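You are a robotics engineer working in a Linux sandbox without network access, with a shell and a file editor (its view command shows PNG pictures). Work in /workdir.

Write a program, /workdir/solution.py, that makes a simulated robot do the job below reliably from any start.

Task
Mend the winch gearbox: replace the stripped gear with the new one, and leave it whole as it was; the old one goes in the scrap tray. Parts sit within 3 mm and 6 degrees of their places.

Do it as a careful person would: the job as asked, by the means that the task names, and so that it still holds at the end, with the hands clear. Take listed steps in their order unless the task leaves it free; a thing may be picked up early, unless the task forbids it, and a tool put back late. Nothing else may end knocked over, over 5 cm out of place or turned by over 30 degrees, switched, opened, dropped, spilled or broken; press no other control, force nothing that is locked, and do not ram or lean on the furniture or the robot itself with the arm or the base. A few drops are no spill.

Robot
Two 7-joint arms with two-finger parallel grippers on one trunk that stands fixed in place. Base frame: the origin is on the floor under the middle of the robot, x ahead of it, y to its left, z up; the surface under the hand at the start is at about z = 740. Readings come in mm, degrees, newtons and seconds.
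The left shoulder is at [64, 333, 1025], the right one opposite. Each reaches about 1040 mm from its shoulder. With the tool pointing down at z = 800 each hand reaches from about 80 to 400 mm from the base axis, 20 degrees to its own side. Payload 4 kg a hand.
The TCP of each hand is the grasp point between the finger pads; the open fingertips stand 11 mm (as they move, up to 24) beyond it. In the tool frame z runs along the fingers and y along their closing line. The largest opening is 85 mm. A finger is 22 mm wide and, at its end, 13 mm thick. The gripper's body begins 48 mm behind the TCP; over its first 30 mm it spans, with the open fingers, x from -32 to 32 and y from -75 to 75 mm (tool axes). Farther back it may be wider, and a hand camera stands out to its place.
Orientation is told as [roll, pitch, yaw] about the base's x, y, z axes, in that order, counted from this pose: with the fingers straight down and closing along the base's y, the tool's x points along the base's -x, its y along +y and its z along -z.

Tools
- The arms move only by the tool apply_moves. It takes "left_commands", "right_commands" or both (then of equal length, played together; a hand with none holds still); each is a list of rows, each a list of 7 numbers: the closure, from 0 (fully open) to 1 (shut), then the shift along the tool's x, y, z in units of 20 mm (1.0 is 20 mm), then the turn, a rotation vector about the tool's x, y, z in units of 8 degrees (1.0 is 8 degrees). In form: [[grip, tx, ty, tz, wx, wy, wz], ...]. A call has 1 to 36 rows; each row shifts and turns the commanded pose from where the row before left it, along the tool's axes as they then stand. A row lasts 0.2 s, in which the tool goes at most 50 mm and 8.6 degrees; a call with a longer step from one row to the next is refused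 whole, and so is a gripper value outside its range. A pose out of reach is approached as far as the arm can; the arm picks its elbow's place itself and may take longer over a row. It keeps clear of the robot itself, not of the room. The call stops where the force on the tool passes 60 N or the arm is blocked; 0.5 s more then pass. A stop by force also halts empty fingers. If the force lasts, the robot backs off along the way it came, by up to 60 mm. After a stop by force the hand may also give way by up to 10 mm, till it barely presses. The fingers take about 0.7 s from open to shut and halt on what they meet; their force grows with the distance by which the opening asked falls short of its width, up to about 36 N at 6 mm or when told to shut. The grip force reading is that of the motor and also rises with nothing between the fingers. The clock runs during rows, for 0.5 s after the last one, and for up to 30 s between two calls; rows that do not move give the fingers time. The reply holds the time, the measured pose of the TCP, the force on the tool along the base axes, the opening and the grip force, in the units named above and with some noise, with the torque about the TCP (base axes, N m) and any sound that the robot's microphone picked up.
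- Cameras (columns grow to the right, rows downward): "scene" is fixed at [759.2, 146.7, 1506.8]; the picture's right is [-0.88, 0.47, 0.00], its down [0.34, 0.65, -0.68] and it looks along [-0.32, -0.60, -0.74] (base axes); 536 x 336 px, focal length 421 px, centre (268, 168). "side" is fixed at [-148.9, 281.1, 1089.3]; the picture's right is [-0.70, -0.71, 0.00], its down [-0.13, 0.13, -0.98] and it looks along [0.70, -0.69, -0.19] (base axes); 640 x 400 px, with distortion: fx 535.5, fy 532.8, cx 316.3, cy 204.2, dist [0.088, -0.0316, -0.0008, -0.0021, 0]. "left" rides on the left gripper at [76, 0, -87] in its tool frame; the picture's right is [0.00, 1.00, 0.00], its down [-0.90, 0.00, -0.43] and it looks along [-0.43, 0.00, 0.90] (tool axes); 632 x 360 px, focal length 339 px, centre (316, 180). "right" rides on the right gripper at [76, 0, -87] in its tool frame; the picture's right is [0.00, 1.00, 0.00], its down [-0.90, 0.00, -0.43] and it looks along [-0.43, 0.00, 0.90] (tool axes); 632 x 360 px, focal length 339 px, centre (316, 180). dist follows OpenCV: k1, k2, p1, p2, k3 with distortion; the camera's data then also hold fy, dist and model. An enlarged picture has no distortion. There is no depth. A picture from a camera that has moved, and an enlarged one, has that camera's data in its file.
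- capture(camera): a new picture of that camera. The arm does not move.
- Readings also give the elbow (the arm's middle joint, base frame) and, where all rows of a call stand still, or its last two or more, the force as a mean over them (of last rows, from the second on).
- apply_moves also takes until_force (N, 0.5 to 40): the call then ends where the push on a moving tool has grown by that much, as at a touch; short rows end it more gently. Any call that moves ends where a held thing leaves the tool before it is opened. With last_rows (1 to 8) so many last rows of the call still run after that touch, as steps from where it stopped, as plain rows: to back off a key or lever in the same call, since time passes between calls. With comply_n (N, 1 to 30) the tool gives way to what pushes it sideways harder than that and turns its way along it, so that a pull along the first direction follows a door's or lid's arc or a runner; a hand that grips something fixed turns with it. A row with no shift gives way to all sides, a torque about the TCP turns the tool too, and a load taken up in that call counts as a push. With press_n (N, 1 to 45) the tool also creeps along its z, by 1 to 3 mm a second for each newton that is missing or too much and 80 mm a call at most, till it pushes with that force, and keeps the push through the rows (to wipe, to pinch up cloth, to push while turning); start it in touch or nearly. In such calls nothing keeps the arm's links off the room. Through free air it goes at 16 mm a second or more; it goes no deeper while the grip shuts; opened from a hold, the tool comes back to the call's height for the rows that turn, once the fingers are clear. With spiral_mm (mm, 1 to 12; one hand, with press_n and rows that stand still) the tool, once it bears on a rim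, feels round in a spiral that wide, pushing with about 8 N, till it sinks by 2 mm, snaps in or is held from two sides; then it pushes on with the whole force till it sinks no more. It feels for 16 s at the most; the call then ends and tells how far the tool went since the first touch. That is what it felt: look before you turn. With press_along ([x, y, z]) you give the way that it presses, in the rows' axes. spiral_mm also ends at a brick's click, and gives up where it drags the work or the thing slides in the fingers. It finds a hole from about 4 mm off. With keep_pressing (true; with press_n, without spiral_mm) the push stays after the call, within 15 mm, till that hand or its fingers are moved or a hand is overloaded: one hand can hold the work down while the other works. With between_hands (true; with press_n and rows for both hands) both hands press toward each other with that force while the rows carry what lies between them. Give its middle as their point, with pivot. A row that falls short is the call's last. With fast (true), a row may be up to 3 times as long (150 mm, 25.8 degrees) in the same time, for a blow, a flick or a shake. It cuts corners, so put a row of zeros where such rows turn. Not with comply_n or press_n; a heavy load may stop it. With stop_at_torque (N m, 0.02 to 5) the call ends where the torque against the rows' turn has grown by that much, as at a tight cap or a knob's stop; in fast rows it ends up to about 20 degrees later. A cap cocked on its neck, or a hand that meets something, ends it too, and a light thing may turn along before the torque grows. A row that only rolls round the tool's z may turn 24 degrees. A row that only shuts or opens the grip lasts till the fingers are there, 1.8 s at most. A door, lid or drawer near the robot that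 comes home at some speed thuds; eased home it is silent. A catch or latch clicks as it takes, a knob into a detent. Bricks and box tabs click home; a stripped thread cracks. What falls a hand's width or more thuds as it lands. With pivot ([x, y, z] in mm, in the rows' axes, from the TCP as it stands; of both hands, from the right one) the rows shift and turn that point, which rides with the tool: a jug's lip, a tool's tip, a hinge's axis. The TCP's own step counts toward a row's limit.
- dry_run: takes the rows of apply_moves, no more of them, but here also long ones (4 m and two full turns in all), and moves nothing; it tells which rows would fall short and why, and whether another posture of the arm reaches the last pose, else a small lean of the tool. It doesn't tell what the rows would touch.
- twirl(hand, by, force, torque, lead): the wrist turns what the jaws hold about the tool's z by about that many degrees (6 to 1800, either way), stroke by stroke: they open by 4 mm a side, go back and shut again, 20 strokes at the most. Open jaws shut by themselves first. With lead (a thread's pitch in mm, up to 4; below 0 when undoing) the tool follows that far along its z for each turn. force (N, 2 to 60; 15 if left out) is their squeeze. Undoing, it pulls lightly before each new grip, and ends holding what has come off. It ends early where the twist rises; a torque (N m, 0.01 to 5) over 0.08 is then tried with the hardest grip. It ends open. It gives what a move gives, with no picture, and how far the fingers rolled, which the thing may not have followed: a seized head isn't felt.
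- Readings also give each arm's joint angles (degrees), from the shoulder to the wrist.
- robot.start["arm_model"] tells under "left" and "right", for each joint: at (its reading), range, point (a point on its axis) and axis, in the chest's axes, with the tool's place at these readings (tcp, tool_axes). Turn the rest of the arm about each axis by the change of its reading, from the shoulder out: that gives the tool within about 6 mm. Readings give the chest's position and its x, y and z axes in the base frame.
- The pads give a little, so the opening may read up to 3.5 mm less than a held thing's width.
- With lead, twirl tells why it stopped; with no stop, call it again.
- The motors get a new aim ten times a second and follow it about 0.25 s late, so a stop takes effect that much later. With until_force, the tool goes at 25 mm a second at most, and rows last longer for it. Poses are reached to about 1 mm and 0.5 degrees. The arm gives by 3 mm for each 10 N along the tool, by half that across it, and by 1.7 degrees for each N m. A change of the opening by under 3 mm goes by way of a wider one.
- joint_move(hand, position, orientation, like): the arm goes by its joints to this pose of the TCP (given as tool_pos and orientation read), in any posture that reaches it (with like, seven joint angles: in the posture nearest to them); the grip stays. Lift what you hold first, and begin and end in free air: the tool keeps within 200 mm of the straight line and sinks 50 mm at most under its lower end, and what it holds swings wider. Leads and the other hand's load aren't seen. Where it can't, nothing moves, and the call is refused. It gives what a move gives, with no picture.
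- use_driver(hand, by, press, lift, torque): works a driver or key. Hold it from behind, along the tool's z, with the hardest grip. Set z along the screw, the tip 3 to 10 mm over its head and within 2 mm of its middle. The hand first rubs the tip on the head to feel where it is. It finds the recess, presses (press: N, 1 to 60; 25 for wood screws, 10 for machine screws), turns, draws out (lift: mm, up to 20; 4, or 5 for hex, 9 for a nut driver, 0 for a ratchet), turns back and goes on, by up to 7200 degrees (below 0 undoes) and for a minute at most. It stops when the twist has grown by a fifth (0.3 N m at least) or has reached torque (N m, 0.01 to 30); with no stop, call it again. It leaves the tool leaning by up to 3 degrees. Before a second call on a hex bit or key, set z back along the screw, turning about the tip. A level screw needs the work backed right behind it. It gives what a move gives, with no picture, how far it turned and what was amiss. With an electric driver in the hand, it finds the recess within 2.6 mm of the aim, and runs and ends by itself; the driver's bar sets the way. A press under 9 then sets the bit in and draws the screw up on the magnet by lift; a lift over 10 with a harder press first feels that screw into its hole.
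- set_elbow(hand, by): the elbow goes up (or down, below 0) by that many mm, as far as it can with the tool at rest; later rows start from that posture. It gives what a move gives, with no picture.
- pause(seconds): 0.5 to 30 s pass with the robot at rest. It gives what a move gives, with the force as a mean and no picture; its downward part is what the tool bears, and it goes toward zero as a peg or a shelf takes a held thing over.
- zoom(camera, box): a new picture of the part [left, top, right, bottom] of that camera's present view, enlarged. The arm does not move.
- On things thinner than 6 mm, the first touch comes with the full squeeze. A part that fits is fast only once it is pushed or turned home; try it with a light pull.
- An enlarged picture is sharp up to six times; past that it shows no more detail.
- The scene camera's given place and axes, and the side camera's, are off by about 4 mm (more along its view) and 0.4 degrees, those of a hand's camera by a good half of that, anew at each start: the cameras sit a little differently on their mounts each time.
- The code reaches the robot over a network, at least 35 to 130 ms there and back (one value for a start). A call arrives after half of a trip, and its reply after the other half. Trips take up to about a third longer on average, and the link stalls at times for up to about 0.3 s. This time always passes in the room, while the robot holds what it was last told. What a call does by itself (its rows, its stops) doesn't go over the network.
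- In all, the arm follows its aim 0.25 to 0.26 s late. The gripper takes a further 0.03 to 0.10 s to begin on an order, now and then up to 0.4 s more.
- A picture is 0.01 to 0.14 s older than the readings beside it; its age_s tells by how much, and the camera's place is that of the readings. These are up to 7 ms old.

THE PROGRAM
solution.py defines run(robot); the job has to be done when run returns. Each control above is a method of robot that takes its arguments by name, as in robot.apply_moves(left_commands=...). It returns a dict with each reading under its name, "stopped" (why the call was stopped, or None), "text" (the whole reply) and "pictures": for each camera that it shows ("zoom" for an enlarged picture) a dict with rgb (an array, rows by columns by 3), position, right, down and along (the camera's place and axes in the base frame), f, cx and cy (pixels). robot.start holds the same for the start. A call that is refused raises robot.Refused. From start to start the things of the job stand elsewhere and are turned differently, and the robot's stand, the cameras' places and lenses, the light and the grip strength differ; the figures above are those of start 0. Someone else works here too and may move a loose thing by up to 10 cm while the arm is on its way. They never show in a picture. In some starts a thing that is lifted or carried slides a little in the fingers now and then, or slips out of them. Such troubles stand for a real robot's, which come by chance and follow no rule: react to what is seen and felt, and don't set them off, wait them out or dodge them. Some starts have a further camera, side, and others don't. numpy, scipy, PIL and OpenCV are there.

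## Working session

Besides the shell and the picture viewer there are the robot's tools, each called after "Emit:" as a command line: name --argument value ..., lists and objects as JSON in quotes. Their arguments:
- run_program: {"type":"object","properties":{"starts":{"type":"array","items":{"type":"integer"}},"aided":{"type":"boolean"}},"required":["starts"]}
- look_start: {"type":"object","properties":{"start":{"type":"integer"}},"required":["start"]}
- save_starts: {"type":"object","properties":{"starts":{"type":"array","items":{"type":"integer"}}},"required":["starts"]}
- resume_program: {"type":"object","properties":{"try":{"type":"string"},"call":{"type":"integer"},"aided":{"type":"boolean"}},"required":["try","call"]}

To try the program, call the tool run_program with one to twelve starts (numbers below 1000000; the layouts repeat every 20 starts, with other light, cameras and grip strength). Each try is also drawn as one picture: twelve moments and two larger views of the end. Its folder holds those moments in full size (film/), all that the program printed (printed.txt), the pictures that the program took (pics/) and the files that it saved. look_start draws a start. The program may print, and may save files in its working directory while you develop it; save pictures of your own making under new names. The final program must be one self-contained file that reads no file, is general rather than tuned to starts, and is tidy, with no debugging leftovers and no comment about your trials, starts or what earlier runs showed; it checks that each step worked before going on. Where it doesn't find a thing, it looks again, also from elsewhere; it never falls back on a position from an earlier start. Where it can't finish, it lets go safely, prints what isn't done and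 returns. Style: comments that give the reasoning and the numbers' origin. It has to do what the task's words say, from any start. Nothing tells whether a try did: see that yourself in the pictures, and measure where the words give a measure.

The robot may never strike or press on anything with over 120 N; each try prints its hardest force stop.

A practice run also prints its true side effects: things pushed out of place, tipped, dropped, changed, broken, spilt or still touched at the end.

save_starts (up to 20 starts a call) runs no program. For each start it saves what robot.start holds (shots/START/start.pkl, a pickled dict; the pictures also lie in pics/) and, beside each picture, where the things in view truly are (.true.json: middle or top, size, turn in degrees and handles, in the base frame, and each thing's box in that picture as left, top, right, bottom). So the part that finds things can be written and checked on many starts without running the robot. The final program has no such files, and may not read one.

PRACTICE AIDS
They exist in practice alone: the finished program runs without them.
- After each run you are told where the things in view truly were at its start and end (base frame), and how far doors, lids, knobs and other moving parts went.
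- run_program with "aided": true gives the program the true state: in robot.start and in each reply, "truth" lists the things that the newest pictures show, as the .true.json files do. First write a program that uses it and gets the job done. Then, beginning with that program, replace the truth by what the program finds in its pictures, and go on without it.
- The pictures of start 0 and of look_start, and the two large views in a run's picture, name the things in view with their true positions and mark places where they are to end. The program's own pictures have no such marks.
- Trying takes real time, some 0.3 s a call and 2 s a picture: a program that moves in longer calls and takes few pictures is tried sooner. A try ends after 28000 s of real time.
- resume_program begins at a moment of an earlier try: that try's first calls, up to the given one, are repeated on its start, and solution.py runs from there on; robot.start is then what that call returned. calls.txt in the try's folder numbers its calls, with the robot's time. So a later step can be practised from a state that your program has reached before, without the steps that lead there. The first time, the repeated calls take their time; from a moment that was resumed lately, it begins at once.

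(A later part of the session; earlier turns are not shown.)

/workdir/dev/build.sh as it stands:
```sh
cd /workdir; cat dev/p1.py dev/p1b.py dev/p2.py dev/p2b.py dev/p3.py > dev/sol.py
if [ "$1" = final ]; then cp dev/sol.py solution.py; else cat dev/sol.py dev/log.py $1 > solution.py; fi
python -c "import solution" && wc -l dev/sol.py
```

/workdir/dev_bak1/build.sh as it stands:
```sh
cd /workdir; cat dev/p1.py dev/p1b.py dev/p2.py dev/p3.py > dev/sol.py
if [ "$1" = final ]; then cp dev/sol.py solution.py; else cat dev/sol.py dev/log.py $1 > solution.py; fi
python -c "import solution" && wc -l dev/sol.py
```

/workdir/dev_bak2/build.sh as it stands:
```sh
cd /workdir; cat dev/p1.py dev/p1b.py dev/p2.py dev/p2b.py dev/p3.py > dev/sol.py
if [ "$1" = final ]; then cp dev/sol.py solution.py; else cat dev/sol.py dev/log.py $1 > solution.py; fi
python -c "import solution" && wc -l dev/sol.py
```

```bash
cd /workdir; cat dev/p3.py
```

```text
# ---------------------------------------------------------------- the job

TRIES = 8
CARRY_HEIGHT = 72.0                    # of a carried part over the table: clear of the gears and the cloths
EMPTY_HEIGHT = 115.0                   # of the empty fingers: clear of the cover, even if it lies aslant
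APPROACH = 45.0                        # the last stretch to a part, which goes along the fingers
MOST_TILT = 42.0                       # of the hand; beyond this its body comes too near the table
BENCH_DEPTH = 135.0                    # behind the gearbox's middle; there the leaflet stands, leaning back


class Job:
    def __init__(self, robot):
        self.robot, self.hand = robot, Hand(robot, "right")
        self.lens = robot.start["pictures"]["right"]
        axes = np.column_stack([self.lens[name] for name in ("right", "down", "along")])
        self.mount = self.hand.pose.inv @ Pose(self.lens["position"], Rotation.from_matrix(axes).as_matrix())
        self.cover = Cover("cover")
        self.old_gear, self.new_gear = Gear("stripped gear", brass=True), Gear("new gear", brass=False)
        self.box = self.tray = self.wood = self.gear_seat = None
        self.table, self.wall, self.back = TABLE_Z, -np.inf, np.inf
        self.home = np.array([480, self.hand.pose.t[1] + 40, TABLE_Z + 300])      # high over the bench
        self.load = self.hold = None               # the part in the hand, and its pose in the tool's axes
        self.chosen, self.shunned = None, []       # poses of the tool: the last one chosen, and those that failed

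    # ------------------------------------------------------------ getting about

    def clearance(self, tool, gap, but):
        """The room between the hand and the wall, the table and the things on it, save one part.

        Cloths aren't modelled, so the table counts as rising all round the fingers, up to their height.
        """
        points = tool @ hand_points(gap)
        blocks = [(self.box, HOUSING), (self.box.moved(MOTOR_AT), MOTOR), (self.box.moved(DRUM_AT), DRUM)]
        blocks += [(part.pose, size) for part in (self.cover, self.old_gear, self.new_gear)
                   if part.pose and part is not but for size in part.blocks]
        if self.tray:
            blocks += [(self.tray.moved(turn=UP * yaw).moved(X * TRAY_HALF), (2, TRAY_HALF, 0, TRAY_TOP))
                       for yaw in (0, 90, 180, 270)]
        x, y, z = (points - UP * self.table).T
        ground = np.clip(0.6 * (np.hypot(x - tool.t[0], y - tool.t[1]) - 45), 0, 60)
        return min(y.min() - self.wall, (z - ground).min(), (self.back + 0.7 * z - x).min(),
                   *(distance_to(points, pose, size) for pose, size in blocks))

    def route(self, start, goal):
        """Up, across and down. Where the hand would sweep near the wall, it turns farther out."""
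        points, height = hand_points(self.hand.gap), EMPTY_HEIGHT
        if self.load:
            points, height = np.concatenate([points, self.hold @ self.load.hull]), CARRY_HEIGHT
        across = [start] + way(start, goal)
        room = [(pose @ points)[:, 1].min() - self.wall for pose in across]
        if min(room) < min(room[0], room[-1], 10) - 1:
            out, back = (pose.shifted(Y * max(0, self.wall + 115 - pose.t[1])) for pose in (start, goal))
            across = [start] + way(start, out) + way(out, back) + way(back, goal)
        across = [pose.shifted(UP * max(0, self.table + height - (pose @ points)[:, 2].min())) for pose in across]
        poses = way(start, across[0], 15) + across[:1]
        for before, after in zip(across, across[1:]):
            poses += way(before, after, 30)
        return poses + across[-1:] + way(across[-1], goal, 15)

    def travel(self, goal, exact=True):
        self.hand.raise_elbow()
        self.hand.follow(self.route(self.hand.aim, goal), exact)

    def stand(self, position, yaw=0.0, lean=0.0):
        """Take the camera to a place. To spare the arm, it may swing about the point of the table below."""
        position = np.clip(position, [240, self.wall + 85, 0], [self.back - 20, np.inf, np.inf])
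        below = Pose([*position[:2], self.table])
        tools = [below.moved(turn=Y * swing) @ below.inv @ tool_pose(position, yaw, lean)
                 for swing in sorted(range(-30, 31, 2), key=abs)]
        self.travel(min(tools, key=self.hand.strain), exact=False)

    def go_home(self):
        self.stand(self.home)
        self.hand.unfold()

    def look(self, points=None, margin=0.0):
        """A view from where the hand is: the whole of it, or enlarged to these points and a margin."""
        if points is None:
            picture = self.robot.capture(camera="right")["pictures"]["right"]
        else:
            whole = View(self.lens, self.hand.pose, self.hand.gap, self.mount)
            points, size = np.atleast_2d(points), np.array(whole.clear.shape[::-1])
            pixels, pad = whole.project(points), margin * whole.scale(points[0])
            low = np.clip(pixels.min(0) - pad, 0, size - 60)
            high = np.clip(pixels.max(0) + pad, low + 60, size)
            picture = self.robot.zoom(camera="right", box=[int(edge) for edge in (*low, *high)])["pictures"]["zoom"]
        return View(picture, self.hand.pose, self.hand.gap, self.mount)

    def look_round(self, points, margin, count):
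        """Close views of some points from up to four sides, the last from straight above."""
        middle, views = np.atleast_2d(points).mean(0), []
        stands = ((0, -110, 90), 0), ((65, 20, 135), -25), ((-35, 75, 100), 15), ((0, 0, 115), 0)
        for offset, lean in stands[-count:]:
            self.stand(middle + offset, 0, lean)
            views.append(self.look(points, margin))
        return views

    def overviews(self, near=None):
        """Wide views, one after the other: about a pose if one is given, then all round the gearbox."""
        places = [] if near is None else [np.array([near.t[0] - 40, near.t[1], self.table + 220])]
        places += [self.box.t + offset for offset in ((-250, 30, 300), (0, -20, 240), (-40, 120, 260), (-220, -40, 200))]
        if not self.load:
            self.hand.open(OPEN)
        for place in places:
            self.stand(place)
            yield self.look()

    # ------------------------------------------------------------ finding things

    def find_gearbox(self):
        self.go_home()
        for offset in ((0, 0, 0), (-120, 0, 0), (110, 0, 0), (0, 120, 0), (-120, 120, 0)):    # not toward the wall
            self.stand(self.home + offset)
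            view = self.look()
            ahead = upright(view.back_project(view.centre, self.table + BIG_AT[2]))
            for _, ring in find_rings(view, ahead, (230, 330), BIG_TEETH, 3, 0.8):
                box = find_box(self.look(ring.t, 100), ring.t)
                if box and self.measure_gearbox(box):
                    return
        raise Setback("the gearbox was not found")

    def measure_gearbox(self, box):
        """Views turned, leant and shifted part the camera's errors from those of the gearbox's place."""
        middle, views = box @ (UP * RIM[2]), []
        for offset, yaw, lean in (((0, 10, 100), -30, 0), ((0, 10, 125), 45, 0), ((0, 70, 110), 0, 0),
                                  ((-25, 0, 100), 0, 22), ((0, 0, 110), 0, 0)):
            self.stand(middle + offset, yaw, lean)
            views.append(self.look(box @ rectangle(*RIM)[:, 0], 10))
        support, mount, box = calibrate(views, self.mount, box)
        if support > 0.5:
            self.mount, self.box, self.table, self.back = mount, box, box.t[2], box.t[0] + BENCH_DEPTH
            self.cover.seen_at(box.moved(COVER_SEAT))
            self.old_gear.seen_at(box.moved(GEAR_SEAT))
        return support > 0.5

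    def survey(self):
        """Find the wall and the colour of the table."""
        for view in self.overviews():
            edge = find_table_edge(view, self.box)
            if edge is not None:
                rgb, seen = view.colours(plane_grid((140, 140), 4) + self.box.t)
                self.wall, self.wood = edge, np.median(hue(rgb)[seen], 0)
                self.home[1] = max(self.home[1], self.wall + 200)
                self.spot_tray(view)
                return
        raise Setback("the table's edge was not found")

    def spot_tray(self, view):
        plane = upright(view.back_project(view.centre, self.table + TRAY_TOP))
        share, tray = find_tray(view, plane, self.wood)
        if share > 0.5:
            self.tray = tray
        return share > 0.5

    def find_tray(self):
        """Returns the view that shows it."""
        for view in self.overviews(self.tray):
            if self.spot_tray(view):
                return view
        raise Setback("the scrap tray was not found")

    def marks(self, part, view):
        """The steel gear and the motor are coloured like the new gear, the pinion like the old: they count little."""
        fixed = [circle(BIG_TEETH.tip + 2, 0, 16)[:, 0] + BIG_AT, circle(PINION_TEETH.tip + 2, 0, 16)[:, 0] + PINION_AT,
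                 block(MOTOR).reshape(-1, 3) + MOTOR_AT]
        return part.marks(view, self.wood) * (1 - 0.7 * view.covered([self.box @ body for body in fixed]))

    def sightings(self, part):
        """For one wide view after the other, up to three new places on the bench that show the part's mark."""
        bench = plane_grid((330, 330), 2.0) + self.box.t + UP * 30
        bench = bench[np.ix_(bench[:, 0, 0] < self.back + 10, bench[0, :, 1] > self.wall + 10)]
        near, tried = (part.whereabouts or self.box).t, []
        for view in self.overviews(part.whereabouts):
            spots = find_spots([view], [self.marks(part, view)], bench, part.mark_radius, 10)
            spots.sort(key=lambda spot: -spot[0] / (200 + np.linalg.norm(spot[1] - near)))
            places = [place for _, place in spots if all(np.linalg.norm(place - old) > 18 for old in tried)][:3]
            tried += places
            yield places

    def find(self, part):
        """Look for a part where it was last, and then wherever its mark shows."""
        def rated(views, support, pose):
            return support * any(part.shows_mark(view, pose, self.wood) for view in views if pose), pose

        def examine(place):
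            views = self.look_round(place, part.radius + 30, 4)
            masks = [self.marks(part, view) for view in views]
            space = place + plane_grid((30, 30), 2.0)[:, :, None] + np.arange(-26, 60, 2.0)[:, None] * UP
            return best_of(rated(views, *part.fit_anyhow(views, spot))
                           for _, spot in find_spots(views, masks, space, part.mark_radius, 1))

        findings = []
        if part.pose:
            views = self.look_round(part.pose @ part.hull, 12, 2)
            findings.append(rated(views, *part.fit_near(views, part.pose)))
        part.pose, sightings = None, self.sightings(part)
        while best_of(findings)[0] < FOUND:
            places = next(sightings, None)
            if places is None:
                raise Setback(f"the {part.name} was not found")
            for place in places:
                if best_of(findings)[0] < SURE:
                    findings.append(examine(place))
        part.seen_at(best_of(findings)[1])

    def parking_place(self, part):
        """A bare patch of table on which a part has room to turn, near the gearbox and well out from the wall."""
        step = 2.5
        points = self.box @ plane_grid((250, 280), step)
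        bare = np.zeros(points.shape[:2], bool)
        for view in self.overviews(self.box.moved(Y * 150)):
            rgb, seen = view.colours(points)
            wooden = (np.abs(hue(rgb) - self.wood).max(-1) < 0.2) | (rgb > [245, 225, 150]).all(-1)   # or glare
            bare |= seen & (cv2.medianBlur(np.uint8(wooden), 7) > 0) & (points[..., 1] > self.wall + 30)
            room = distance_transform_edt(np.pad(bare, 1), step)[1:-1, 1:-1] - part.radius
            merit = np.minimum(room, 20) - np.linalg.norm(points - self.box @ (Y * 170), axis=-1) / 5
            if room.max() > 0:
                return Pose(points[room > 0][merit[room > 0].argmax()], self.box.R)
        raise Setback(f"there is no room on the table for the {part.name}")

    # ------------------------------------------------------------ handling things

    def choose(self, part, options):
        """The plainest option that has room and is in reach. Each is (poses of the tool, width, cost, ...).

        Costs are reckoned in degrees. What is much like a pose that has failed comes late.
        """
        ranked = []
        for option in options:
            tools, width, cost = option[:3]
            if all(180 - tool.tilt < MOST_TILT + 1 for tool in tools):
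                room = min(self.clearance(tool, width + 12, part) for tool in tools)
                strain = max(self.hand.strain(tool.moved(-UP * back)) for tool in tools for back in (0, APPROACH))
                failures = sum(np.linalg.norm(pose.t - tools[0].t) < 25 and np.trace(pose.R.T @ tools[0].R) > 2.8
                               for pose in self.shunned)
                cost += sum(abs(wrist_yaw(tool)) / 10 + (180 - tool.tilt) / 2 for tool in tools)
                ranked += [(cost + 20 * max(0, 4 - room) + 4 * strain + 40 * failures, option)] * int(room > -2)
        for _, option in sorted(ranked, key=lambda entry: entry[0])[:40]:
            poses = [self.hand.aim]
            for tool in option[0]:
                poses += self.route(poses[-1], tool.moved(-UP * APPROACH)) + [tool]
            if self.hand.reaches(poses):
                self.chosen = option[0][0]
                return option
        raise Setback(f"the hand has no room for the {part.name}")

    def pick(self, part, seat=None):
        """Of the holds that suit the seat too, prefer the one most in line with the part."""
        _, width, _, hold = self.choose(part, (([pose @ hold for pose in (part.pose, seat) if pose], width,
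                                                180 - hold.tilt, hold) for hold, width in part.holds()))
        self.hand.open(width + 12)
        self.travel((part.pose @ hold).moved(-UP * APPROACH))
        view = self.look(part.pose @ part.hull, 8)
        support, pose = refine([view], part.outline, part.pose, np.ones(6), (1.5, 1, 0.7))
        if support > 0.45:
            part.pose = pose
        elif part.pose.tilt < 30:                  # one that lies far over may show too little from here
            raise Setback(f"the {part.name} has been moved")
        grip = part.pose @ hold
        self.hand.move(grip.moved(-UP * 22), 10)
        if self.hand.feel(grip, 5) and np.linalg.norm(grip.t - self.hand.pose.t) > 4:
            raise Setback(f"the fingers met something over the {part.name}")
        self.hand.shut_on(width)
        self.load, self.hold = part, self.hand.pose.inv @ part.pose
        self.hold.t[1] = hold.inv.t[1]             # the fingers centre what they grip
        if self.hand.feel(self.hand.aim.shifted(UP * 22), 20, 4):
            raise Setback(f"the {part.name} is stuck")

    def tool_for(self, pose):
        """The tool's pose that puts the held part at this pose."""
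        return pose @ self.hold.inv

    def check_hold(self):
        """The part may have slid down between the pads or turned: see how it is held now."""
        part, pose = self.load, self.hand.pose @ self.hold
        view = self.look(pose @ part.hull, 10)
        sigma = [1.5, 0.4, 2.5, 0.5, 2, 1 if part is self.cover else 6]
        support, pose = search([view], part.outline, [pose], sigma, upright(pose.t, self.hand.pose.yaw).R)
        if support > 0.55:
            self.hold = self.hand.pose.inv @ pose

    def let_go(self):
        """Open a little, so as not to sweep anything, and draw the fingers straight out."""
        if self.load:
            self.load.seen_at(self.hand.pose @ self.hold)
            self.load = None
        self.hand.open(self.hand.gap + 12)
        self.hand.move(self.hand.aim.moved(-UP * 35), 10)

    def over(self, place, most_tilt):
        """The tool's pose that stands the held part at a place, as upright as this tilt of the hand allows."""
        options = []
        for turn, tilt in product(range(-180, 180, 15), np.arange(most_tilt, -1, -7)):
            tool = self.tool_for(place.moved(turn=UP * turn))
            left = max(0, 180 - tool.tilt - tilt)
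            tool = Pose(R=rotation(unit(np.cross(tool.R[:, 2], -UP)) * left) @ tool.R)
            foot = (tool @ self.hold).t * [1, 1, 0] + UP * (tool @ self.hold @ self.load.hull)[:, 2].min()
            cost = 3 * left + abs(turn) / 4 * (self.load is self.cover)       # it is to go back as it was
            options.append(([tool.shifted(place.t - foot)], self.hand.gap, cost))
        return self.choose(self.load, options)[0][0]

    def set_down(self, tool):
        """Lower the held part from just over this pose of the tool till it touches, and let go."""
        self.travel(tool.shifted(UP * 28))
        self.hand.feel(tool.shifted(-UP * 8), 4)
        self.let_go()

    def park(self, part):
        """Stand a part on the table. A gear let go at under 70 degrees falls back on its flat side."""
        part.parking = part.parking or self.parking_place(part)
        self.pick(part)
        self.set_down(self.over(part.parking, MOST_TILT))

    def insert(self, seat, entry):
        """Lower the held part to its seat. It meets the shaft or the rim at the height `entry` over that."""
        def height():
            return (self.hand.pose @ self.hold).t[2] - seat.t[2]

        tool = self.tool_for(seat)
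        self.hand.move(tool.shifted(UP * (entry + 6)), 10)
        self.hand.feel(tool.shifted(-UP * 3), 5, 2)
        if height() > entry - 4:
            self.hand.press([self.hand.aim] * 3, 8, spiral_mm=3)
        if height() > 1.5:
            start = self.hand.aim @ self.hold
            swing = 1 if self.load is self.cover else 7           # half a tooth either way
            turns = swing * np.sin(np.linspace(0, 2 * np.pi, 25))
            self.hand.press([self.tool_for(start.moved(turn=UP * turn)) for turn in turns], 5)
        if height() > 5:
            raise Setback(f"the {self.load.name} did not go home")
        self.let_go()

    # ------------------------------------------------------------ the steps
    # Each step looks first. It returns True if it sees its work done, and else does the work once.

    def take_cover_off(self):
        cover = self.cover
        self.find(cover)
        room = distance_to(cover.pose @ COVER_EDGES[:, 0], self.box, HOUSING)
        if cover.pose.tilt < 5 and cover.pose.t[2] < self.table + 6 and room > 5:
            return True
        self.park(cover)
        return False

    def scrap_old_gear(self):
        gear = self.old_gear
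        view = self.find_tray()
        grid = plane_grid((60, 60), 1.0)
        brass = sample(np.float32(self.marks(gear, view)), view.project(self.tray @ (grid + UP * TRAY_TOP / 2)))
        inside = brass[np.abs(grid).max(-1) < TRAY_HALF].sum()
        if self.gear_seat and inside > max(250, 0.8 * brass.sum()):      # edge on, it shows about 500 square mm
            return True
        self.find(gear)
        self.gear_seat = self.gear_seat or upright(self.box @ GEAR_SEAT, gear.pose.yaw)
        self.pick(gear)
        for _ in range(TRIES):
            tray = self.tray
            place = upright(tray @ (UP * TRAY_FLOOR))
            place.t[1] = np.clip(self.wall + 72, place.t[1], place.t[1] + 15)
            tool = self.over(place, 0)
            self.travel(tool.shifted(UP * CARRY_HEIGHT))
            if not self.spot_tray(self.look()):
                self.find_tray()
            if np.linalg.norm(self.tray.t - tray.t) < 8:
                break
        self.set_down(tool)
        return False

    def fit_new_gear(self):
        gear = self.new_gear

        def meshing():
            """The old gear's teeth showed how the new ones must stand; take the tooth that suits the wrist."""
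            pitch = 360 / GEAR_TEETH.count
            turns = round(wrap(-self.tool_for(self.gear_seat).yaw) / pitch)
            return self.gear_seat.moved(turn=UP * turns * pitch)

        self.find(gear)
        if gear.sits_at(self.gear_seat):
            return True
        if gear.pose.tilt > 6:
            self.park(gear)
            return False
        self.pick(gear)
        self.travel(self.tool_for(meshing()).shifted(UP * 32))
        self.check_hold()
        self.insert(meshing(), SHAFT_TOP - GEAR_SEAT[2])
        return False

    def put_cover_back(self):
        cover, seat = self.cover, self.box.moved(COVER_SEAT)
        self.find(cover)
        if cover.sits_at(seat):
            return True
        if cover.pose.tilt > 6:
            self.park(cover)
            return False
        self.pick(cover, seat)
        self.travel(self.tool_for(seat).shifted(UP * 34))
        self.check_hold()
        self.insert(seat, BIG_AT[2] - COVER_SEAT[2])
        return False

    def recover(self):
        """After a setback, put what is still held back where it was, or at least down, and rise clear."""
        part = self.load
        if part and self.hand.held_gap is None:                    # it fell somewhere on the way here
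            carried = self.hand.pose @ self.hold
            part.whereabouts, part.pose, self.load = Pose((part.pose.t + carried.t) / 2, carried.R), None, None
        elif self.chosen:
            self.shunned.append(self.chosen)
        self.chosen = None
        with suppress(Setback):
            if self.hand.held_gap is not None:
                self.set_down(self.over(part.parking, MOST_TILT) if part.parking else self.tool_for(part.pose))
        with suppress(Setback):
            if self.hand.held_gap is not None:
                self.hand.feel(self.hand.aim.shifted(-UP * (self.hand.aim.t[2] - self.table)), 4)
        with suppress(Setback):
            self.let_go()
            if self.hand.joints[1] < 0:
                self.go_home()

    def do(self, step):
        trouble = "it did not end as it should"
        for _ in range(TRIES):
            try:
                if step():
                    return
            except (Setback, self.robot.Refused) as setback:
                trouble = setback
                self.recover()
        raise Setback(trouble)


def run(robot):
    job = Job(robot)
    steps = [("taking the cover off", job.take_cover_off), ("scrapping the stripped gear", job.scrap_old_gear),
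             ("fitting the new gear", job.fit_new_gear), ("putting the cover back", job.put_cover_back),
             ("a last look in the scrap tray", job.scrap_old_gear)]
    try:
        left = Hand(robot, "left")
        left.move(left.aim.shifted([0, 260, 30]), 40)          # out of the right arm's way
        job.find_gearbox()
        job.survey()
        while steps:
            job.do(steps[0][1])
            steps.pop(0)
        print("The gearbox is mended.")
    except (Setback, robot.Refused) as setback:
        print(f"Stopped, as {setback}. Not done:", ", ".join(name for name, _ in steps))
```

```bash
cd /workdir; cat dev/log.py dev/hook.py dev/ev2.sh dev/sm.sh dev/ev.sh dev/sub.py dev/show.py
```

```text
# ================= DEV ONLY
import pickle, time, traceback, functools
np.set_printoptions(precision=1, suppress=True, linewidth=200)
_L = dict(f=None, n=0, truth={}, t=0, depth=0, job=None)
def log(*a):
    if _L['f'] is None: _L['f'] = open('log.txt', 'w')
    print('%6.1f ' % _L['t'] + ' ' * _L['depth'] + ' '.join(str(x) for x in a), file=_L['f'], flush=True)
def _s(v):
    if isinstance(v, Pose): return f'<{v.t} y{v.yaw:.1f} t{min(v.tilt,180-v.tilt) if v.tilt>150 else v.tilt:.1f}>'
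    if isinstance(v, Part): return v.name
    if isinstance(v, View): return getattr(v, 'name', 'view')
    if isinstance(v, (tuple, list)): return '(' + ','.join(_s(x) for x in v[:4]) + ')'
    if isinstance(v, (float, np.floating)): return '%.2f' % v
    if callable(v): return getattr(v, '__name__', 'f')
    return str(v)[:60] if np.size(v) < 10 else '.'
def _wrap(owner, name, args=True):
    f = owner[name] if isinstance(owner, dict) else getattr(owner, name, None)
    if f is None: return
    @functools.wraps(f)
    def g(*a, **k):
        shown = a if isinstance(owner, dict) else a[1:]
        if not isinstance(owner, dict): log('>', name, *[_s(x) for x in shown])
        _L['depth'] += 1; t0 = time.process_time()
        try: r = f(*a, **k)
        except Setback as e:
            if not hasattr(e, 'seen'): e.seen = 1; log('SETBACK', e)
            raise
        finally: _L['depth'] -= 1
        if r is not None or isinstance(owner, dict): log('<', name, _s(shown[0]) if isinstance(owner, dict) else '', _s(r), 'cpu %.1f' % (time.process_time() - t0))
        return r
    if isinstance(owner, dict): owner[name] = g
    else: setattr(owner, name, g)
for _n in ('find_box', 'calibrate', 'find_table_edge', 'find_tray',  'find_spots', 'fit_teeth', 'fit_silhouette'):
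    if _n in globals(): _wrap(globals(), _n)
for _n in [n for n, f in vars(Job).items() if callable(f) and n not in ('__init__', 'clearance', 'travel', 'route', 'marks', 'stand', 'look', 'overviews', 'tool_for', 'looks_like', 'sightings', 'look_round', 'choose', 'over', 'do', 'spot_tray', 'obstacles')]:
    _wrap(Job, _n)
for _c in (Gear, Cover): _wrap(_c, 'fit_anyhow'); _wrap(_c, 'fit_near')
_refine = refine
def refine(views, outline, pose, sigma, reaches, *a):
    r = _refine(views, outline, pose, sigma, reaches, *a)
    if np.all(np.asarray(sigma) == 1): log('< pregrasp', _s(r))
    return r
_look = Job.look
def _dev_look(self, *a, **k):
    _L['job'] = self
    v = _look(self, *a, **k); _L['n'] += 1; v.name = 'v%02d' % _L['n']
    p = dict(rgb=v.rgb.astype(np.uint8), f=v.f, cx=v.centre[0] + .5, cy=v.centre[1] + .5, tool=(v.tool.t, v.tool.R), gap=self.hand.gap,
             mount=(self.mount.t, self.mount.R), truth=dict(_L['truth']), wood=self.wood, box=self.box and (self.box.t, self.box.R), wall=self.wall)
    pickle.dump(p, open(v.name + '.pkl', 'wb')); log('look', v.name, v.rgb.shape[:2], _s(v.tool))
    return v
Job.look = _dev_look
class _Spy:
    def __init__(s, r): s.r = r; s.start = r.start; s.Refused = r.Refused; s.note(r.start); s.n = 0
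    def note(s, r):
        for t in r.get('truth', None) or []:
            if 'centre' in t:
                o = _L['truth'].get(t['name'])
                if t['name'] in ('new gear', 'scrap tray', 'gearbox cover', 'stripped gear') and (not o or np.linalg.norm(np.subtract(o['centre'], t['centre'])) > 1.5):
                    log('   TRUTH', t['name'], t['centre'], 'yaw', t.get('yaw'), 'tilt', t.get('tilt'))
                _L['truth'][t['name']] = t
    def __getattr__(s, name):
        f = getattr(s.r, name)
        def g(**k):
            r = f(**k); s.n += 1; _L['t'] = r.get('t', _L['t']); s.note(r)
            if name == 'dry_run': log('dry', 'every row is in reach' in r['text'] or r['text'][:150])
            elif 'right_tool_pos' in r and name not in ('capture', 'zoom'):
                o = {a: b for a, b in k.items() if 'commands' not in a and a != 'press_along'}
                j = _L['job']; eg = '' if not j else ' elb %.0f/%.0f' % (r['right_elbow'][1] - j.wall, r['right_elbow'][1] - j.hand.posture(Pose(r['right_tool_pos'], Rotation.from_euler('xyz', r['right_orientation'], degrees=True).as_matrix() @ DOWN))[0][1]) + ' J' + ','.join('%.0f' % a for a in r['right_joint angles'])
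                log('#%d' % s.n, name if name != 'apply_moves' else len(k.get('right_commands', [])), o or '', r['right_tool_pos'], r['right_orientation'], 'F', r['right_contact_force'], 'gap', r['right_finger_gap'], eg,
                    (r['stopped'] or '')[:130], 'REACH ' + r['text'][r['text'].find('out of reach')+44:][:130].split('\n')[0] if 'out of reach' in r['text'] else '', r['text'][-260:].replace('\n', ' ') if 'spiral_mm' in k else '')
            return r
        return g
_run = run
def run(robot):
    try: _run(_Spy(robot))
    except Exception: log(traceback.format_exc()); raise
    log('END')

# forced drops, for practising recovery
import random as _random
_H = dict(left=dict(cover=1, old=1, new=1), armed=None, rng=None)
_play = Hand.play
_pick = Job.pick
def _hook_pick(self, part, seat=None):
    _H['rng'] = _H['rng'] or _random.Random(int(self.mount.t[0] * 1e4))
    _pick(self, part, seat)
    key = 'cover' if part is self.cover else 'old' if part is self.old_gear else 'new'
    _H['armed'] = (key, self) if _H['left'][key] and _H['rng'].random() < 0.75 else None
Job.pick = _hook_pick
def _hook_play(self, poses, **o):
    if _H['armed'] and self.side == 'right' and not o and len(poses) > 8:
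        key, job = _H['armed']; _H['armed'] = None; rng = _H['rng']
        d = np.array([np.linalg.norm(p.t[:2] - poses[0].t[:2]) for p in poses])
        ks = [k for k in range(min(len(poses), 32)) if 0 < d[k] < d.max() - 1]
        if ks:
            _H['left'][key] -= 1
            k = max(1, rng.choice(ks) - rng.choice([0, 1]))
            poses = poses[:k + 2] + [poses[min(k + 2, len(poses) - 1)]] * 4
            rows = self.commands(poses)['right_commands']
            for r in rows[k:k + 3]: r[0] = max(0, 1 - (self.gap + 14) / 85)
            log('FORCED DROP', key)
            reply = self.robot.apply_moves(right_commands=rows); self.read(reply); self.aim = self.pose
            self.held_gap = None; raise Setback('the part slipped out of the fingers')
    return _play(self, poses, **o)
Hand.play = _hook_play
# compact story of one run: $1 dir, $2 from, $3 lines
python - "$@" <<'P'
import sys,re
d=sys.argv[1]; t0=float(sys.argv[2]) if len(sys.argv)>2 else 0; n=int(sys.argv[3]) if len(sys.argv)>3 else 40
last={}; out=[]; call=''
for l in open(d+'/log.txt'):
    l=re.sub(r' +',' ',l.strip()); 
    try: t=float(l.split()[0])
    except Exception: out.append(l); continue
    m=re.search(r'TRUTH (.*?) (\[.*)',l)
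    if m: last[m[1]]=m[2].replace('.0','')
    if re.search(r'^\S+ #',l): call=l
    if t<t0: continue
    m=re.search(r'> find (.*)',l)
    if m:
        k={'cover':'gearbox cover'}.get(m[1],m[1]); out.append(f'{t:.0f} find {m[1]} TRUE {last.get(k)}')
    elif 'SETBACK' in l: out.append(l+(' || '+call[:260] if 'slipped' not in l and 'no room' not in l else ''))
    elif re.search(r'FORCED|Traceback|Error|< fit_anyhow|> park |set_elbow|joint_move|spiral',l): out.append(l[:120])
    elif '< fit_near' in l and float(re.search(r'\((\S+?),',l)[1])<.6: out.append(l[:60])
print('\n'.join(out[:n]))
P
for d in runs/$1_*; do echo "== $d $(tail -1 $d/printed.txt | cut -c1-150)"; grep -E "SETBACK|Traceback|Error|spiral|press_n|REACH|left the tool|dry [^T]" $d/log.txt | cut -c1-${2:-210} | head -${3:-8}; done
# events of one run
grep -E "SETBACK|FORCED|TRUTH|Traceback|Error|< fit_anyhow|< find_spots|pregrasp|> (take_|scrap_|fit_new|put_|park |recover)|dry [^T]|spiral|press_n|< fit_near" $1/log.txt | sed -e 's/  */ /g' | cut -c1-${4:-150} | awk -v a=${2:-0} '$1>=a' | head -${3:-40}
def sub(f,a,b):
    f='/workdir/dev/'+f+'.py'; s=open(f).read(); assert s.count(a)==1,(f,a,s.count(a)); open(f,'w').write(s.replace(a,b))
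def between(f,a,z,b):
    """replace from the start of a up to the start of z"""
    f='/workdir/dev/'+f+'.py'; s=open(f).read(); assert s.count(a)==1,(f,a,s.count(a)); i=s.index(a); j=s.index(z,i+1) if z else len(s); open(f,'w').write(s[:i]+b+s[j:])
from ds import *
ims=[]
for f in sys.argv[2:]:
    ims.append(draw(loadv(f.replace('.pkl','')),sc=1))
mont(ims,int(sys.argv[1]))
```

```bash
cd /workdir; bash dev/build.sh final
```

```text
1241 dev/sol.py
```

Emit:
run_program --starts '[406,407,411,414]' --aided false

```text
start 406: the program ran to its end; ended at 227 s after 129 calls; force stops 0; side effects: none; picture: runs/021_start406/film.png
truly, at the start (base frame, mm): new gear middle [449.0, -473.0, 751.0], turned -123.0 degrees; gearbox cover middle [538.0, -392.0, 800.0], turned -90.0 degrees; stripped gear middle [538.0, -378.0, 790.0], turned -90.0 degrees; scrap tray top [321.0, -421.0, 744.0], turned 144.0 degrees; scrap tray middle [321.0, -421.0, 751.0], turned 144.0 degrees; microfiber cloth middle [594.0, -4.0, 759.0]; folded orange t-shirt middle [405.0, -152.0, 771.0], turned -89.0 degrees; scrap cup middle [758.0, 12.0, 770.0], turned -100.0 degrees; folded orange t-shirt middle [408.0, -148.0, 750.0], turned -91.0 degrees
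truly, at the end (base frame, mm): new gear middle [538.0, -378.0, 790.0], turned -159.0 degrees; gearbox cover middle [538.0, -392.0, 800.0], turned -90.0 degrees; stripped gear middle [320.0, -421.0, 755.0], turned -86.0 degrees; scrap tray top [321.0, -421.0, 744.0], turned 144.0 degrees; scrap tray middle [321.0, -421.0, 751.0], turned 144.0 degrees; folded orange t-shirt middle [405.0, -152.0, 771.0], turned -89.0 degrees; folded orange t-shirt middle [408.0, -148.0, 750.0], turned -91.0 degrees; microfiber cloth middle [594.0, -4.0, 759.0]
The gearbox is mended.

start 407: the program ran to its end; ended at 331 s after 168 calls; force stops 0; side effects: none; picture: runs/021_start407/film.png
truly, at the start (base frame, mm): new gear middle [392.0, -487.0, 751.0], turned 153.0 degrees; gearbox cover middle [538.0, -392.0, 800.0], turned -90.0 degrees; stripped gear middle [538.0, -378.0, 790.0], turned -90.0 degrees; scrap tray top [386.0, -374.0, 744.0], turned 157.0 degrees; scrap tray middle [386.0, -374.0, 751.0], turned 157.0 degrees; folded orange t-shirt middle [405.0, -152.0, 771.0], turned -89.0 degrees; folded orange t-shirt middle [408.0, -148.0, 750.0], turned -91.0 degrees; microfiber cloth middle [594.0, -4.0, 759.0]
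truly, at the end (base frame, mm): new gear middle [538.0, -379.0, 790.0], turned -76.0 degrees; gearbox cover middle [538.0, -393.0, 800.0], turned -90.0 degrees; stripped gear middle [384.0, -376.0, 755.0], turned -86.0 degrees; scrap tray top [386.0, -374.0, 744.0], turned 157.0 degrees; scrap tray middle [386.0, -374.0, 751.0], turned 157.0 degrees; folded orange t-shirt middle [405.0, -152.0, 771.0], turned -89.0 degrees; folded orange t-shirt middle [408.0, -148.0, 750.0], turned -91.0 degrees
The gearbox is mended.

start 411: the program ran to its end; ended at 281 s after 147 calls; force stops 0; side effects: none; picture: runs/021_start411/film.png
truly, at the start (base frame, mm): new gear middle [516.0, -556.0, 751.0], turned -22.0 degrees; gearbox cover middle [588.0, -492.0, 800.0], turned -90.0 degrees; stripped gear middle [588.0, -478.0, 790.0], turned -90.0 degrees; scrap tray top [403.0, -466.0, 744.0], turned -34.0 degrees; scrap tray middle [403.0, -466.0, 751.0], turned -34.0 degrees; folded orange t-shirt middle [455.0, -252.0, 771.0], turned -89.0 degrees; folded orange t-shirt middle [458.0, -248.0, 750.0], turned -91.0 degrees; microfiber cloth middle [644.0, -104.0, 759.0]
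truly, at the end (base frame, mm): new gear middle [588.0, -478.0, 790.0], turned 73.0 degrees; gearbox cover middle [588.0, -492.0, 800.0], turned -90.0 degrees; stripped gear middle [401.0, -467.0, 755.0], turned -86.0 degrees; scrap tray top [403.0, -466.0, 744.0], turned -34.0 degrees; scrap tray middle [403.0, -466.0, 751.0], turned -34.0 degrees; folded orange t-shirt middle [455.0, -252.0, 771.0], turned -89.0 degrees; folded orange t-shirt middle [458.0, -248.0, 750.0], turned -91.0 degrees
The gearbox is mended.

start 414: the program ran to its end; ended at 238 s after 126 calls; force stops 0; side effects: none; picture: runs/021_start414/film.png
truly, at the start (base frame, mm): new gear middle [473.0, -537.0, 751.0], turned 170.0 degrees; gearbox cover middle [538.0, -442.0, 800.0], turned -90.0 degrees; stripped gear middle [538.0, -428.0, 790.0], turned -90.0 degrees; scrap tray top [394.0, -402.0, 744.0], turned -112.0 degrees; folded orange t-shirt middle [405.0, -202.0, 771.0], turned -89.0 degrees; folded orange t-shirt middle [408.0, -198.0, 750.0], turned -91.0 degrees; microfiber cloth middle [594.0, -54.0, 759.0]; scrap tray middle [394.0, -402.0, 751.0], turned -112.0 degrees
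truly, at the end (base frame, mm): new gear middle [538.0, -428.0, 790.0], turned 132.0 degrees; gearbox cover middle [538.0, -443.0, 800.0], turned -90.0 degrees; stripped gear middle [393.0, -403.0, 755.0], turned -86.0 degrees; scrap tray top [394.0, -402.0, 744.0], turned -112.0 degrees; scrap tray middle [394.0, -402.0, 751.0], turned -112.0 degrees; folded orange t-shirt middle [405.0, -202.0, 771.0], turned -89.0 degrees; folded orange t-shirt middle [408.0, -198.0, 750.0], turned -91.0 degrees
The gearbox is mended.
```

View /workdir/runs/021_start407/film.png

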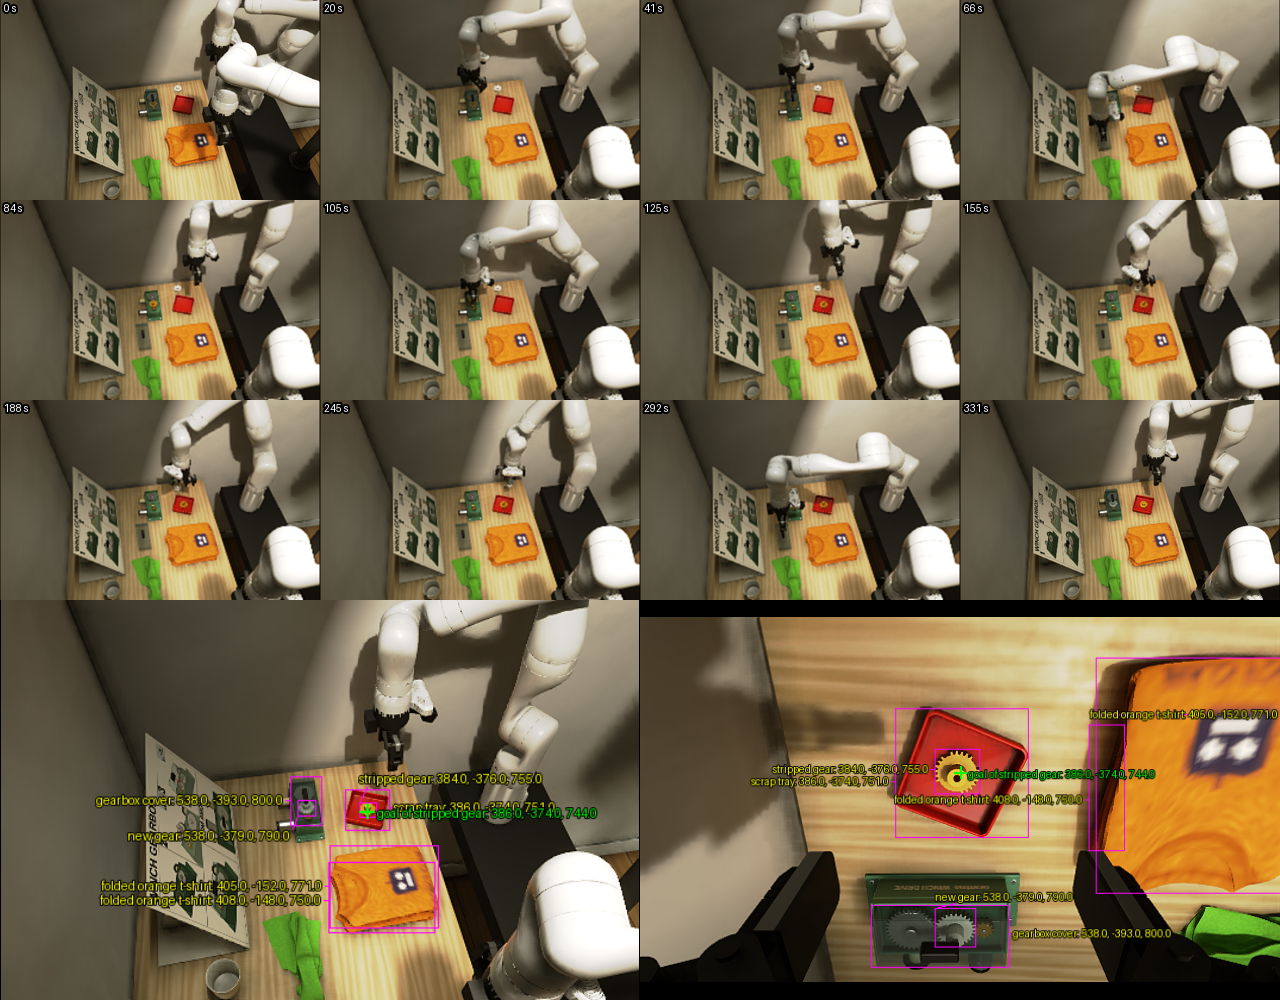

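```bash
cd /workdir; cat runs/021_start407/printed.txt; cut -c1-160 runs/021_start407/calls.txt | awk 'NR>60' | head -120
```

```text
The gearbox is mended.
61 104.7 s apply_moves
62 105.0 s dry_run
63 108.2 s apply_moves
64 108.2 s capture
65 111.0 s apply_moves
66 113.9 s apply_moves
67 114.9 s apply_moves
68 116.7 s apply_moves
69 117.9 s apply_moves
70 121.5 s apply_moves
71 121.6 s capture
72 122.6 s apply_moves
73 125.0 s apply_moves
74 125.0 s capture
75 128.6 s apply_moves
76 128.6 s zoom
77 131.3 s apply_moves
78 131.3 s zoom
79 133.2 s set_elbow
80 136.1 s apply_moves
81 136.4 s zoom
82 138.8 s apply_moves
83 138.9 s zoom
84 145.5 s dry_run
85 146.8 s apply_moves
86 154.7 s apply_moves
87 158.4 s apply_moves
88 159.4 s apply_moves
89 161.2 s apply_moves
90 162.9 s set_elbow
91 170.9 s apply_moves
92 173.0 s apply_moves
93 173.1 s zoom
94 175.7 s apply_moves
95 175.8 s zoom
96 178.7 s dry_run
97 179.7 s apply_moves
98 187.5 s apply_moves
99 191.5 s apply_moves
100 191.6 s zoom
101 192.6 s apply_moves
102 194.4 s apply_moves
103 195.3 s set_elbow
104 203.1 s apply_moves
105 206.1 s apply_moves
106 206.2 s zoom
107 208.6 s apply_moves
108 208.6 s zoom
109 211.7 s apply_moves
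110 214.4 s apply_moves
111 214.5 s capture
112 217.5 s apply_moves
113 217.5 s zoom
114 220.2 s apply_moves
115 220.2 s zoom
116 223.0 s apply_moves
117 223.1 s zoom
118 225.3 s apply_moves
119 225.4 s zoom
120 232.6 s dry_run
121 234.0 s apply_moves
122 241.9 s apply_moves
123 245.3 s apply_moves
124 245.4 s zoom
125 247.0 s apply_moves
126 249.2 s apply_moves
127 250.3 s apply_moves
128 252.1 s apply_moves
129 259.9 s apply_moves
130 263.1 s apply_moves
131 263.2 s zoom
132 265.4 s apply_moves
133 268.8 s apply_moves
134 269.8 s apply_moves
135 271.6 s apply_moves
136 273.1 s set_elbow
137 276.1 s apply_moves
138 276.1 s zoom
139 278.7 s apply_moves
140 278.8 s zoom
141 285.2 s apply_moves
142 285.2 s zoom
143 286.4 s set_elbow
144 289.2 s apply_moves
145 289.3 s zoom
146 291.9 s dry_run
147 293.0 s apply_moves
148 294.6 s set_elbow
149 297.1 s apply_moves
150 297.2 s zoom
151 298.8 s apply_moves
152 301.0 s apply_moves
153 302.2 s apply_moves
154 303.9 s apply_moves
155 307.9 s apply_moves
156 308.0 s zoom
157 310.5 s apply_moves
158 312.9 s apply_moves
159 315.9 s apply_moves
160 316.8 s apply_moves
161 318.6 s apply_moves
162 321.2 s apply_moves
163 321.3 s zoom
164 323.9 s apply_moves
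165 324.0 s zoom
166 327.2 s apply_moves
167 330.6 s apply_moves
168 330.6 s capture
```

```bash
cd /workdir; bash dev/build.sh
```

```text
1241 dev/sol.py
```

Emit:
run_program --starts '[407,411,427,431]' --aided true

```text
start 407: the program ran to its end; ended at 282 s after 156 calls; force stops 0; side effects: none; picture: runs/022_start407/film.png
truly, at the start (base frame, mm): new gear middle [392.0, -487.0, 751.0], turned 153.0 degrees; gearbox cover middle [538.0, -392.0, 800.0], turned -90.0 degrees; stripped gear middle [538.0, -378.0, 790.0], turned -90.0 degrees; scrap tray top [386.0, -374.0, 744.0], turned 157.0 degrees; scrap tray middle [386.0, -374.0, 751.0], turned 157.0 degrees; folded orange t-shirt middle [405.0, -152.0, 771.0], turned -89.0 degrees; folded orange t-shirt middle [408.0, -148.0, 750.0], turned -91.0 degrees; microfiber cloth middle [594.0, -4.0, 759.0]
truly, at the end (base frame, mm): new gear middle [538.0, -378.0, 790.0], turned -91.0 degrees; gearbox cover middle [538.0, -393.0, 800.0], turned -90.0 degrees; stripped gear middle [384.0, -374.0, 755.0], turned -86.0 degrees; scrap tray top [386.0, -374.0, 744.0], turned 157.0 degrees; scrap tray middle [386.0, -374.0, 751.0], turned 157.0 degrees; folded orange t-shirt middle [405.0, -152.0, 771.0], turned -89.0 degrees; folded orange t-shirt middle [408.0, -148.0, 750.0], turned -91.0 degrees
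The gearbox is mended.

start 411: the program ran to its end; ended at 221 s after 122 calls; force stops 0; side effects: none; picture: runs/022_start411/film.png
truly, at the start (base frame, mm): new gear middle [516.0, -556.0, 751.0], turned -22.0 degrees; gearbox cover middle [588.0, -492.0, 800.0], turned -90.0 degrees; stripped gear middle [588.0, -478.0, 790.0], turned -90.0 degrees; scrap tray top [403.0, -466.0, 744.0], turned -34.0 degrees; scrap tray middle [403.0, -466.0, 751.0], turned -34.0 degrees; folded orange t-shirt middle [455.0, -252.0, 771.0], turned -89.0 degrees; folded orange t-shirt middle [458.0, -248.0, 750.0], turned -91.0 degrees; microfiber cloth middle [644.0, -104.0, 759.0]
truly, at the end (base frame, mm): new gear middle [588.0, -478.0, 790.0], turned -21.0 degrees; gearbox cover middle [588.0, -492.0, 800.0], turned -90.0 degrees; stripped gear middle [401.0, -466.0, 755.0], turned -80.0 degrees; scrap tray top [403.0, -466.0, 744.0], turned -34.0 degrees; scrap tray middle [403.0, -466.0, 751.0], turned -34.0 degrees; folded orange t-shirt middle [455.0, -252.0, 771.0], turned -89.0 degrees; folded orange t-shirt middle [458.0, -248.0, 750.0], turned -91.0 degrees
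The gearbox is mended.

start 427: the program ran to its end; ended at 242 s after 132 calls; force stops 0; side effects: none; picture: runs/022_start427/film.png
truly, at the start (base frame, mm): new gear middle [392.0, -486.0, 751.0], turned 153.0 degrees; gearbox cover middle [538.0, -392.0, 800.0], turned -90.0 degrees; stripped gear middle [538.0, -378.0, 790.0], turned -90.0 degrees; scrap tray top [386.0, -373.0, 744.0], turned 157.0 degrees; microfiber cloth middle [594.0, -4.0, 759.0]; folded orange t-shirt middle [405.0, -152.0, 771.0], turned -89.0 degrees; scrap tray middle [386.0, -373.0, 751.0], turned 157.0 degrees; folded orange t-shirt middle [408.0, -148.0, 750.0], turned -91.0 degrees; scrap cup middle [758.0, 12.0, 770.0], turned -100.0 degrees; gearbox leaflet middle [809.0, -263.0, 873.0], turned -88.0 degrees
truly, at the end (base frame, mm): new gear middle [538.0, -379.0, 790.0], turned -76.0 degrees; gearbox cover middle [538.0, -392.0, 800.0], turned -90.0 degrees; stripped gear middle [384.0, -374.0, 755.0], turned -86.0 degrees; scrap tray top [386.0, -373.0, 744.0], turned 157.0 degrees; scrap tray middle [386.0, -373.0, 751.0], turned 157.0 degrees; folded orange t-shirt middle [405.0, -152.0, 771.0], turned -89.0 degrees; folded orange t-shirt middle [408.0, -148.0, 750.0], turned -91.0 degrees; microfiber cloth middle [594.0, -4.0, 759.0]; scrap cup middle [758.0, 12.0, 770.0], turned -100.0 degrees
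The gearbox is mended.

start 431: the program ran to its end; ended at 254 s after 145 calls; force stops 0; side effects: none; picture: runs/022_start431/film.png
truly, at the start (base frame, mm): new gear middle [516.0, -556.0, 751.0], turned -22.0 degrees; gearbox cover middle [588.0, -492.0, 800.0], turned -90.0 degrees; stripped gear middle [588.0, -478.0, 790.0], turned -90.0 degrees; scrap tray top [403.0, -466.0, 744.0], turned -34.0 degrees; scrap tray middle [403.0, -466.0, 751.0], turned -34.0 degrees; folded orange t-shirt middle [455.0, -252.0, 771.0], turned -89.0 degrees; folded orange t-shirt middle [458.0, -248.0, 750.0], turned -91.0 degrees; microfiber cloth middle [644.0, -104.0, 759.0]; gearbox leaflet middle [863.0, -368.0, 873.0], turned -91.0 degrees
truly, at the end (base frame, mm): new gear middle [588.0, -478.0, 790.0], turned -21.0 degrees; gearbox cover middle [588.0, -493.0, 800.0], turned -90.0 degrees; stripped gear middle [400.0, -466.0, 755.0], turned -86.0 degrees; scrap tray top [403.0, -466.0, 744.0], turned -34.0 degrees; scrap tray middle [403.0, -466.0, 751.0], turned -34.0 degrees; folded orange t-shirt middle [455.0, -252.0, 771.0], turned -89.0 degrees; folded orange t-shirt middle [458.0, -248.0, 750.0], turned -91.0 degrees
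The gearbox is mended.
```

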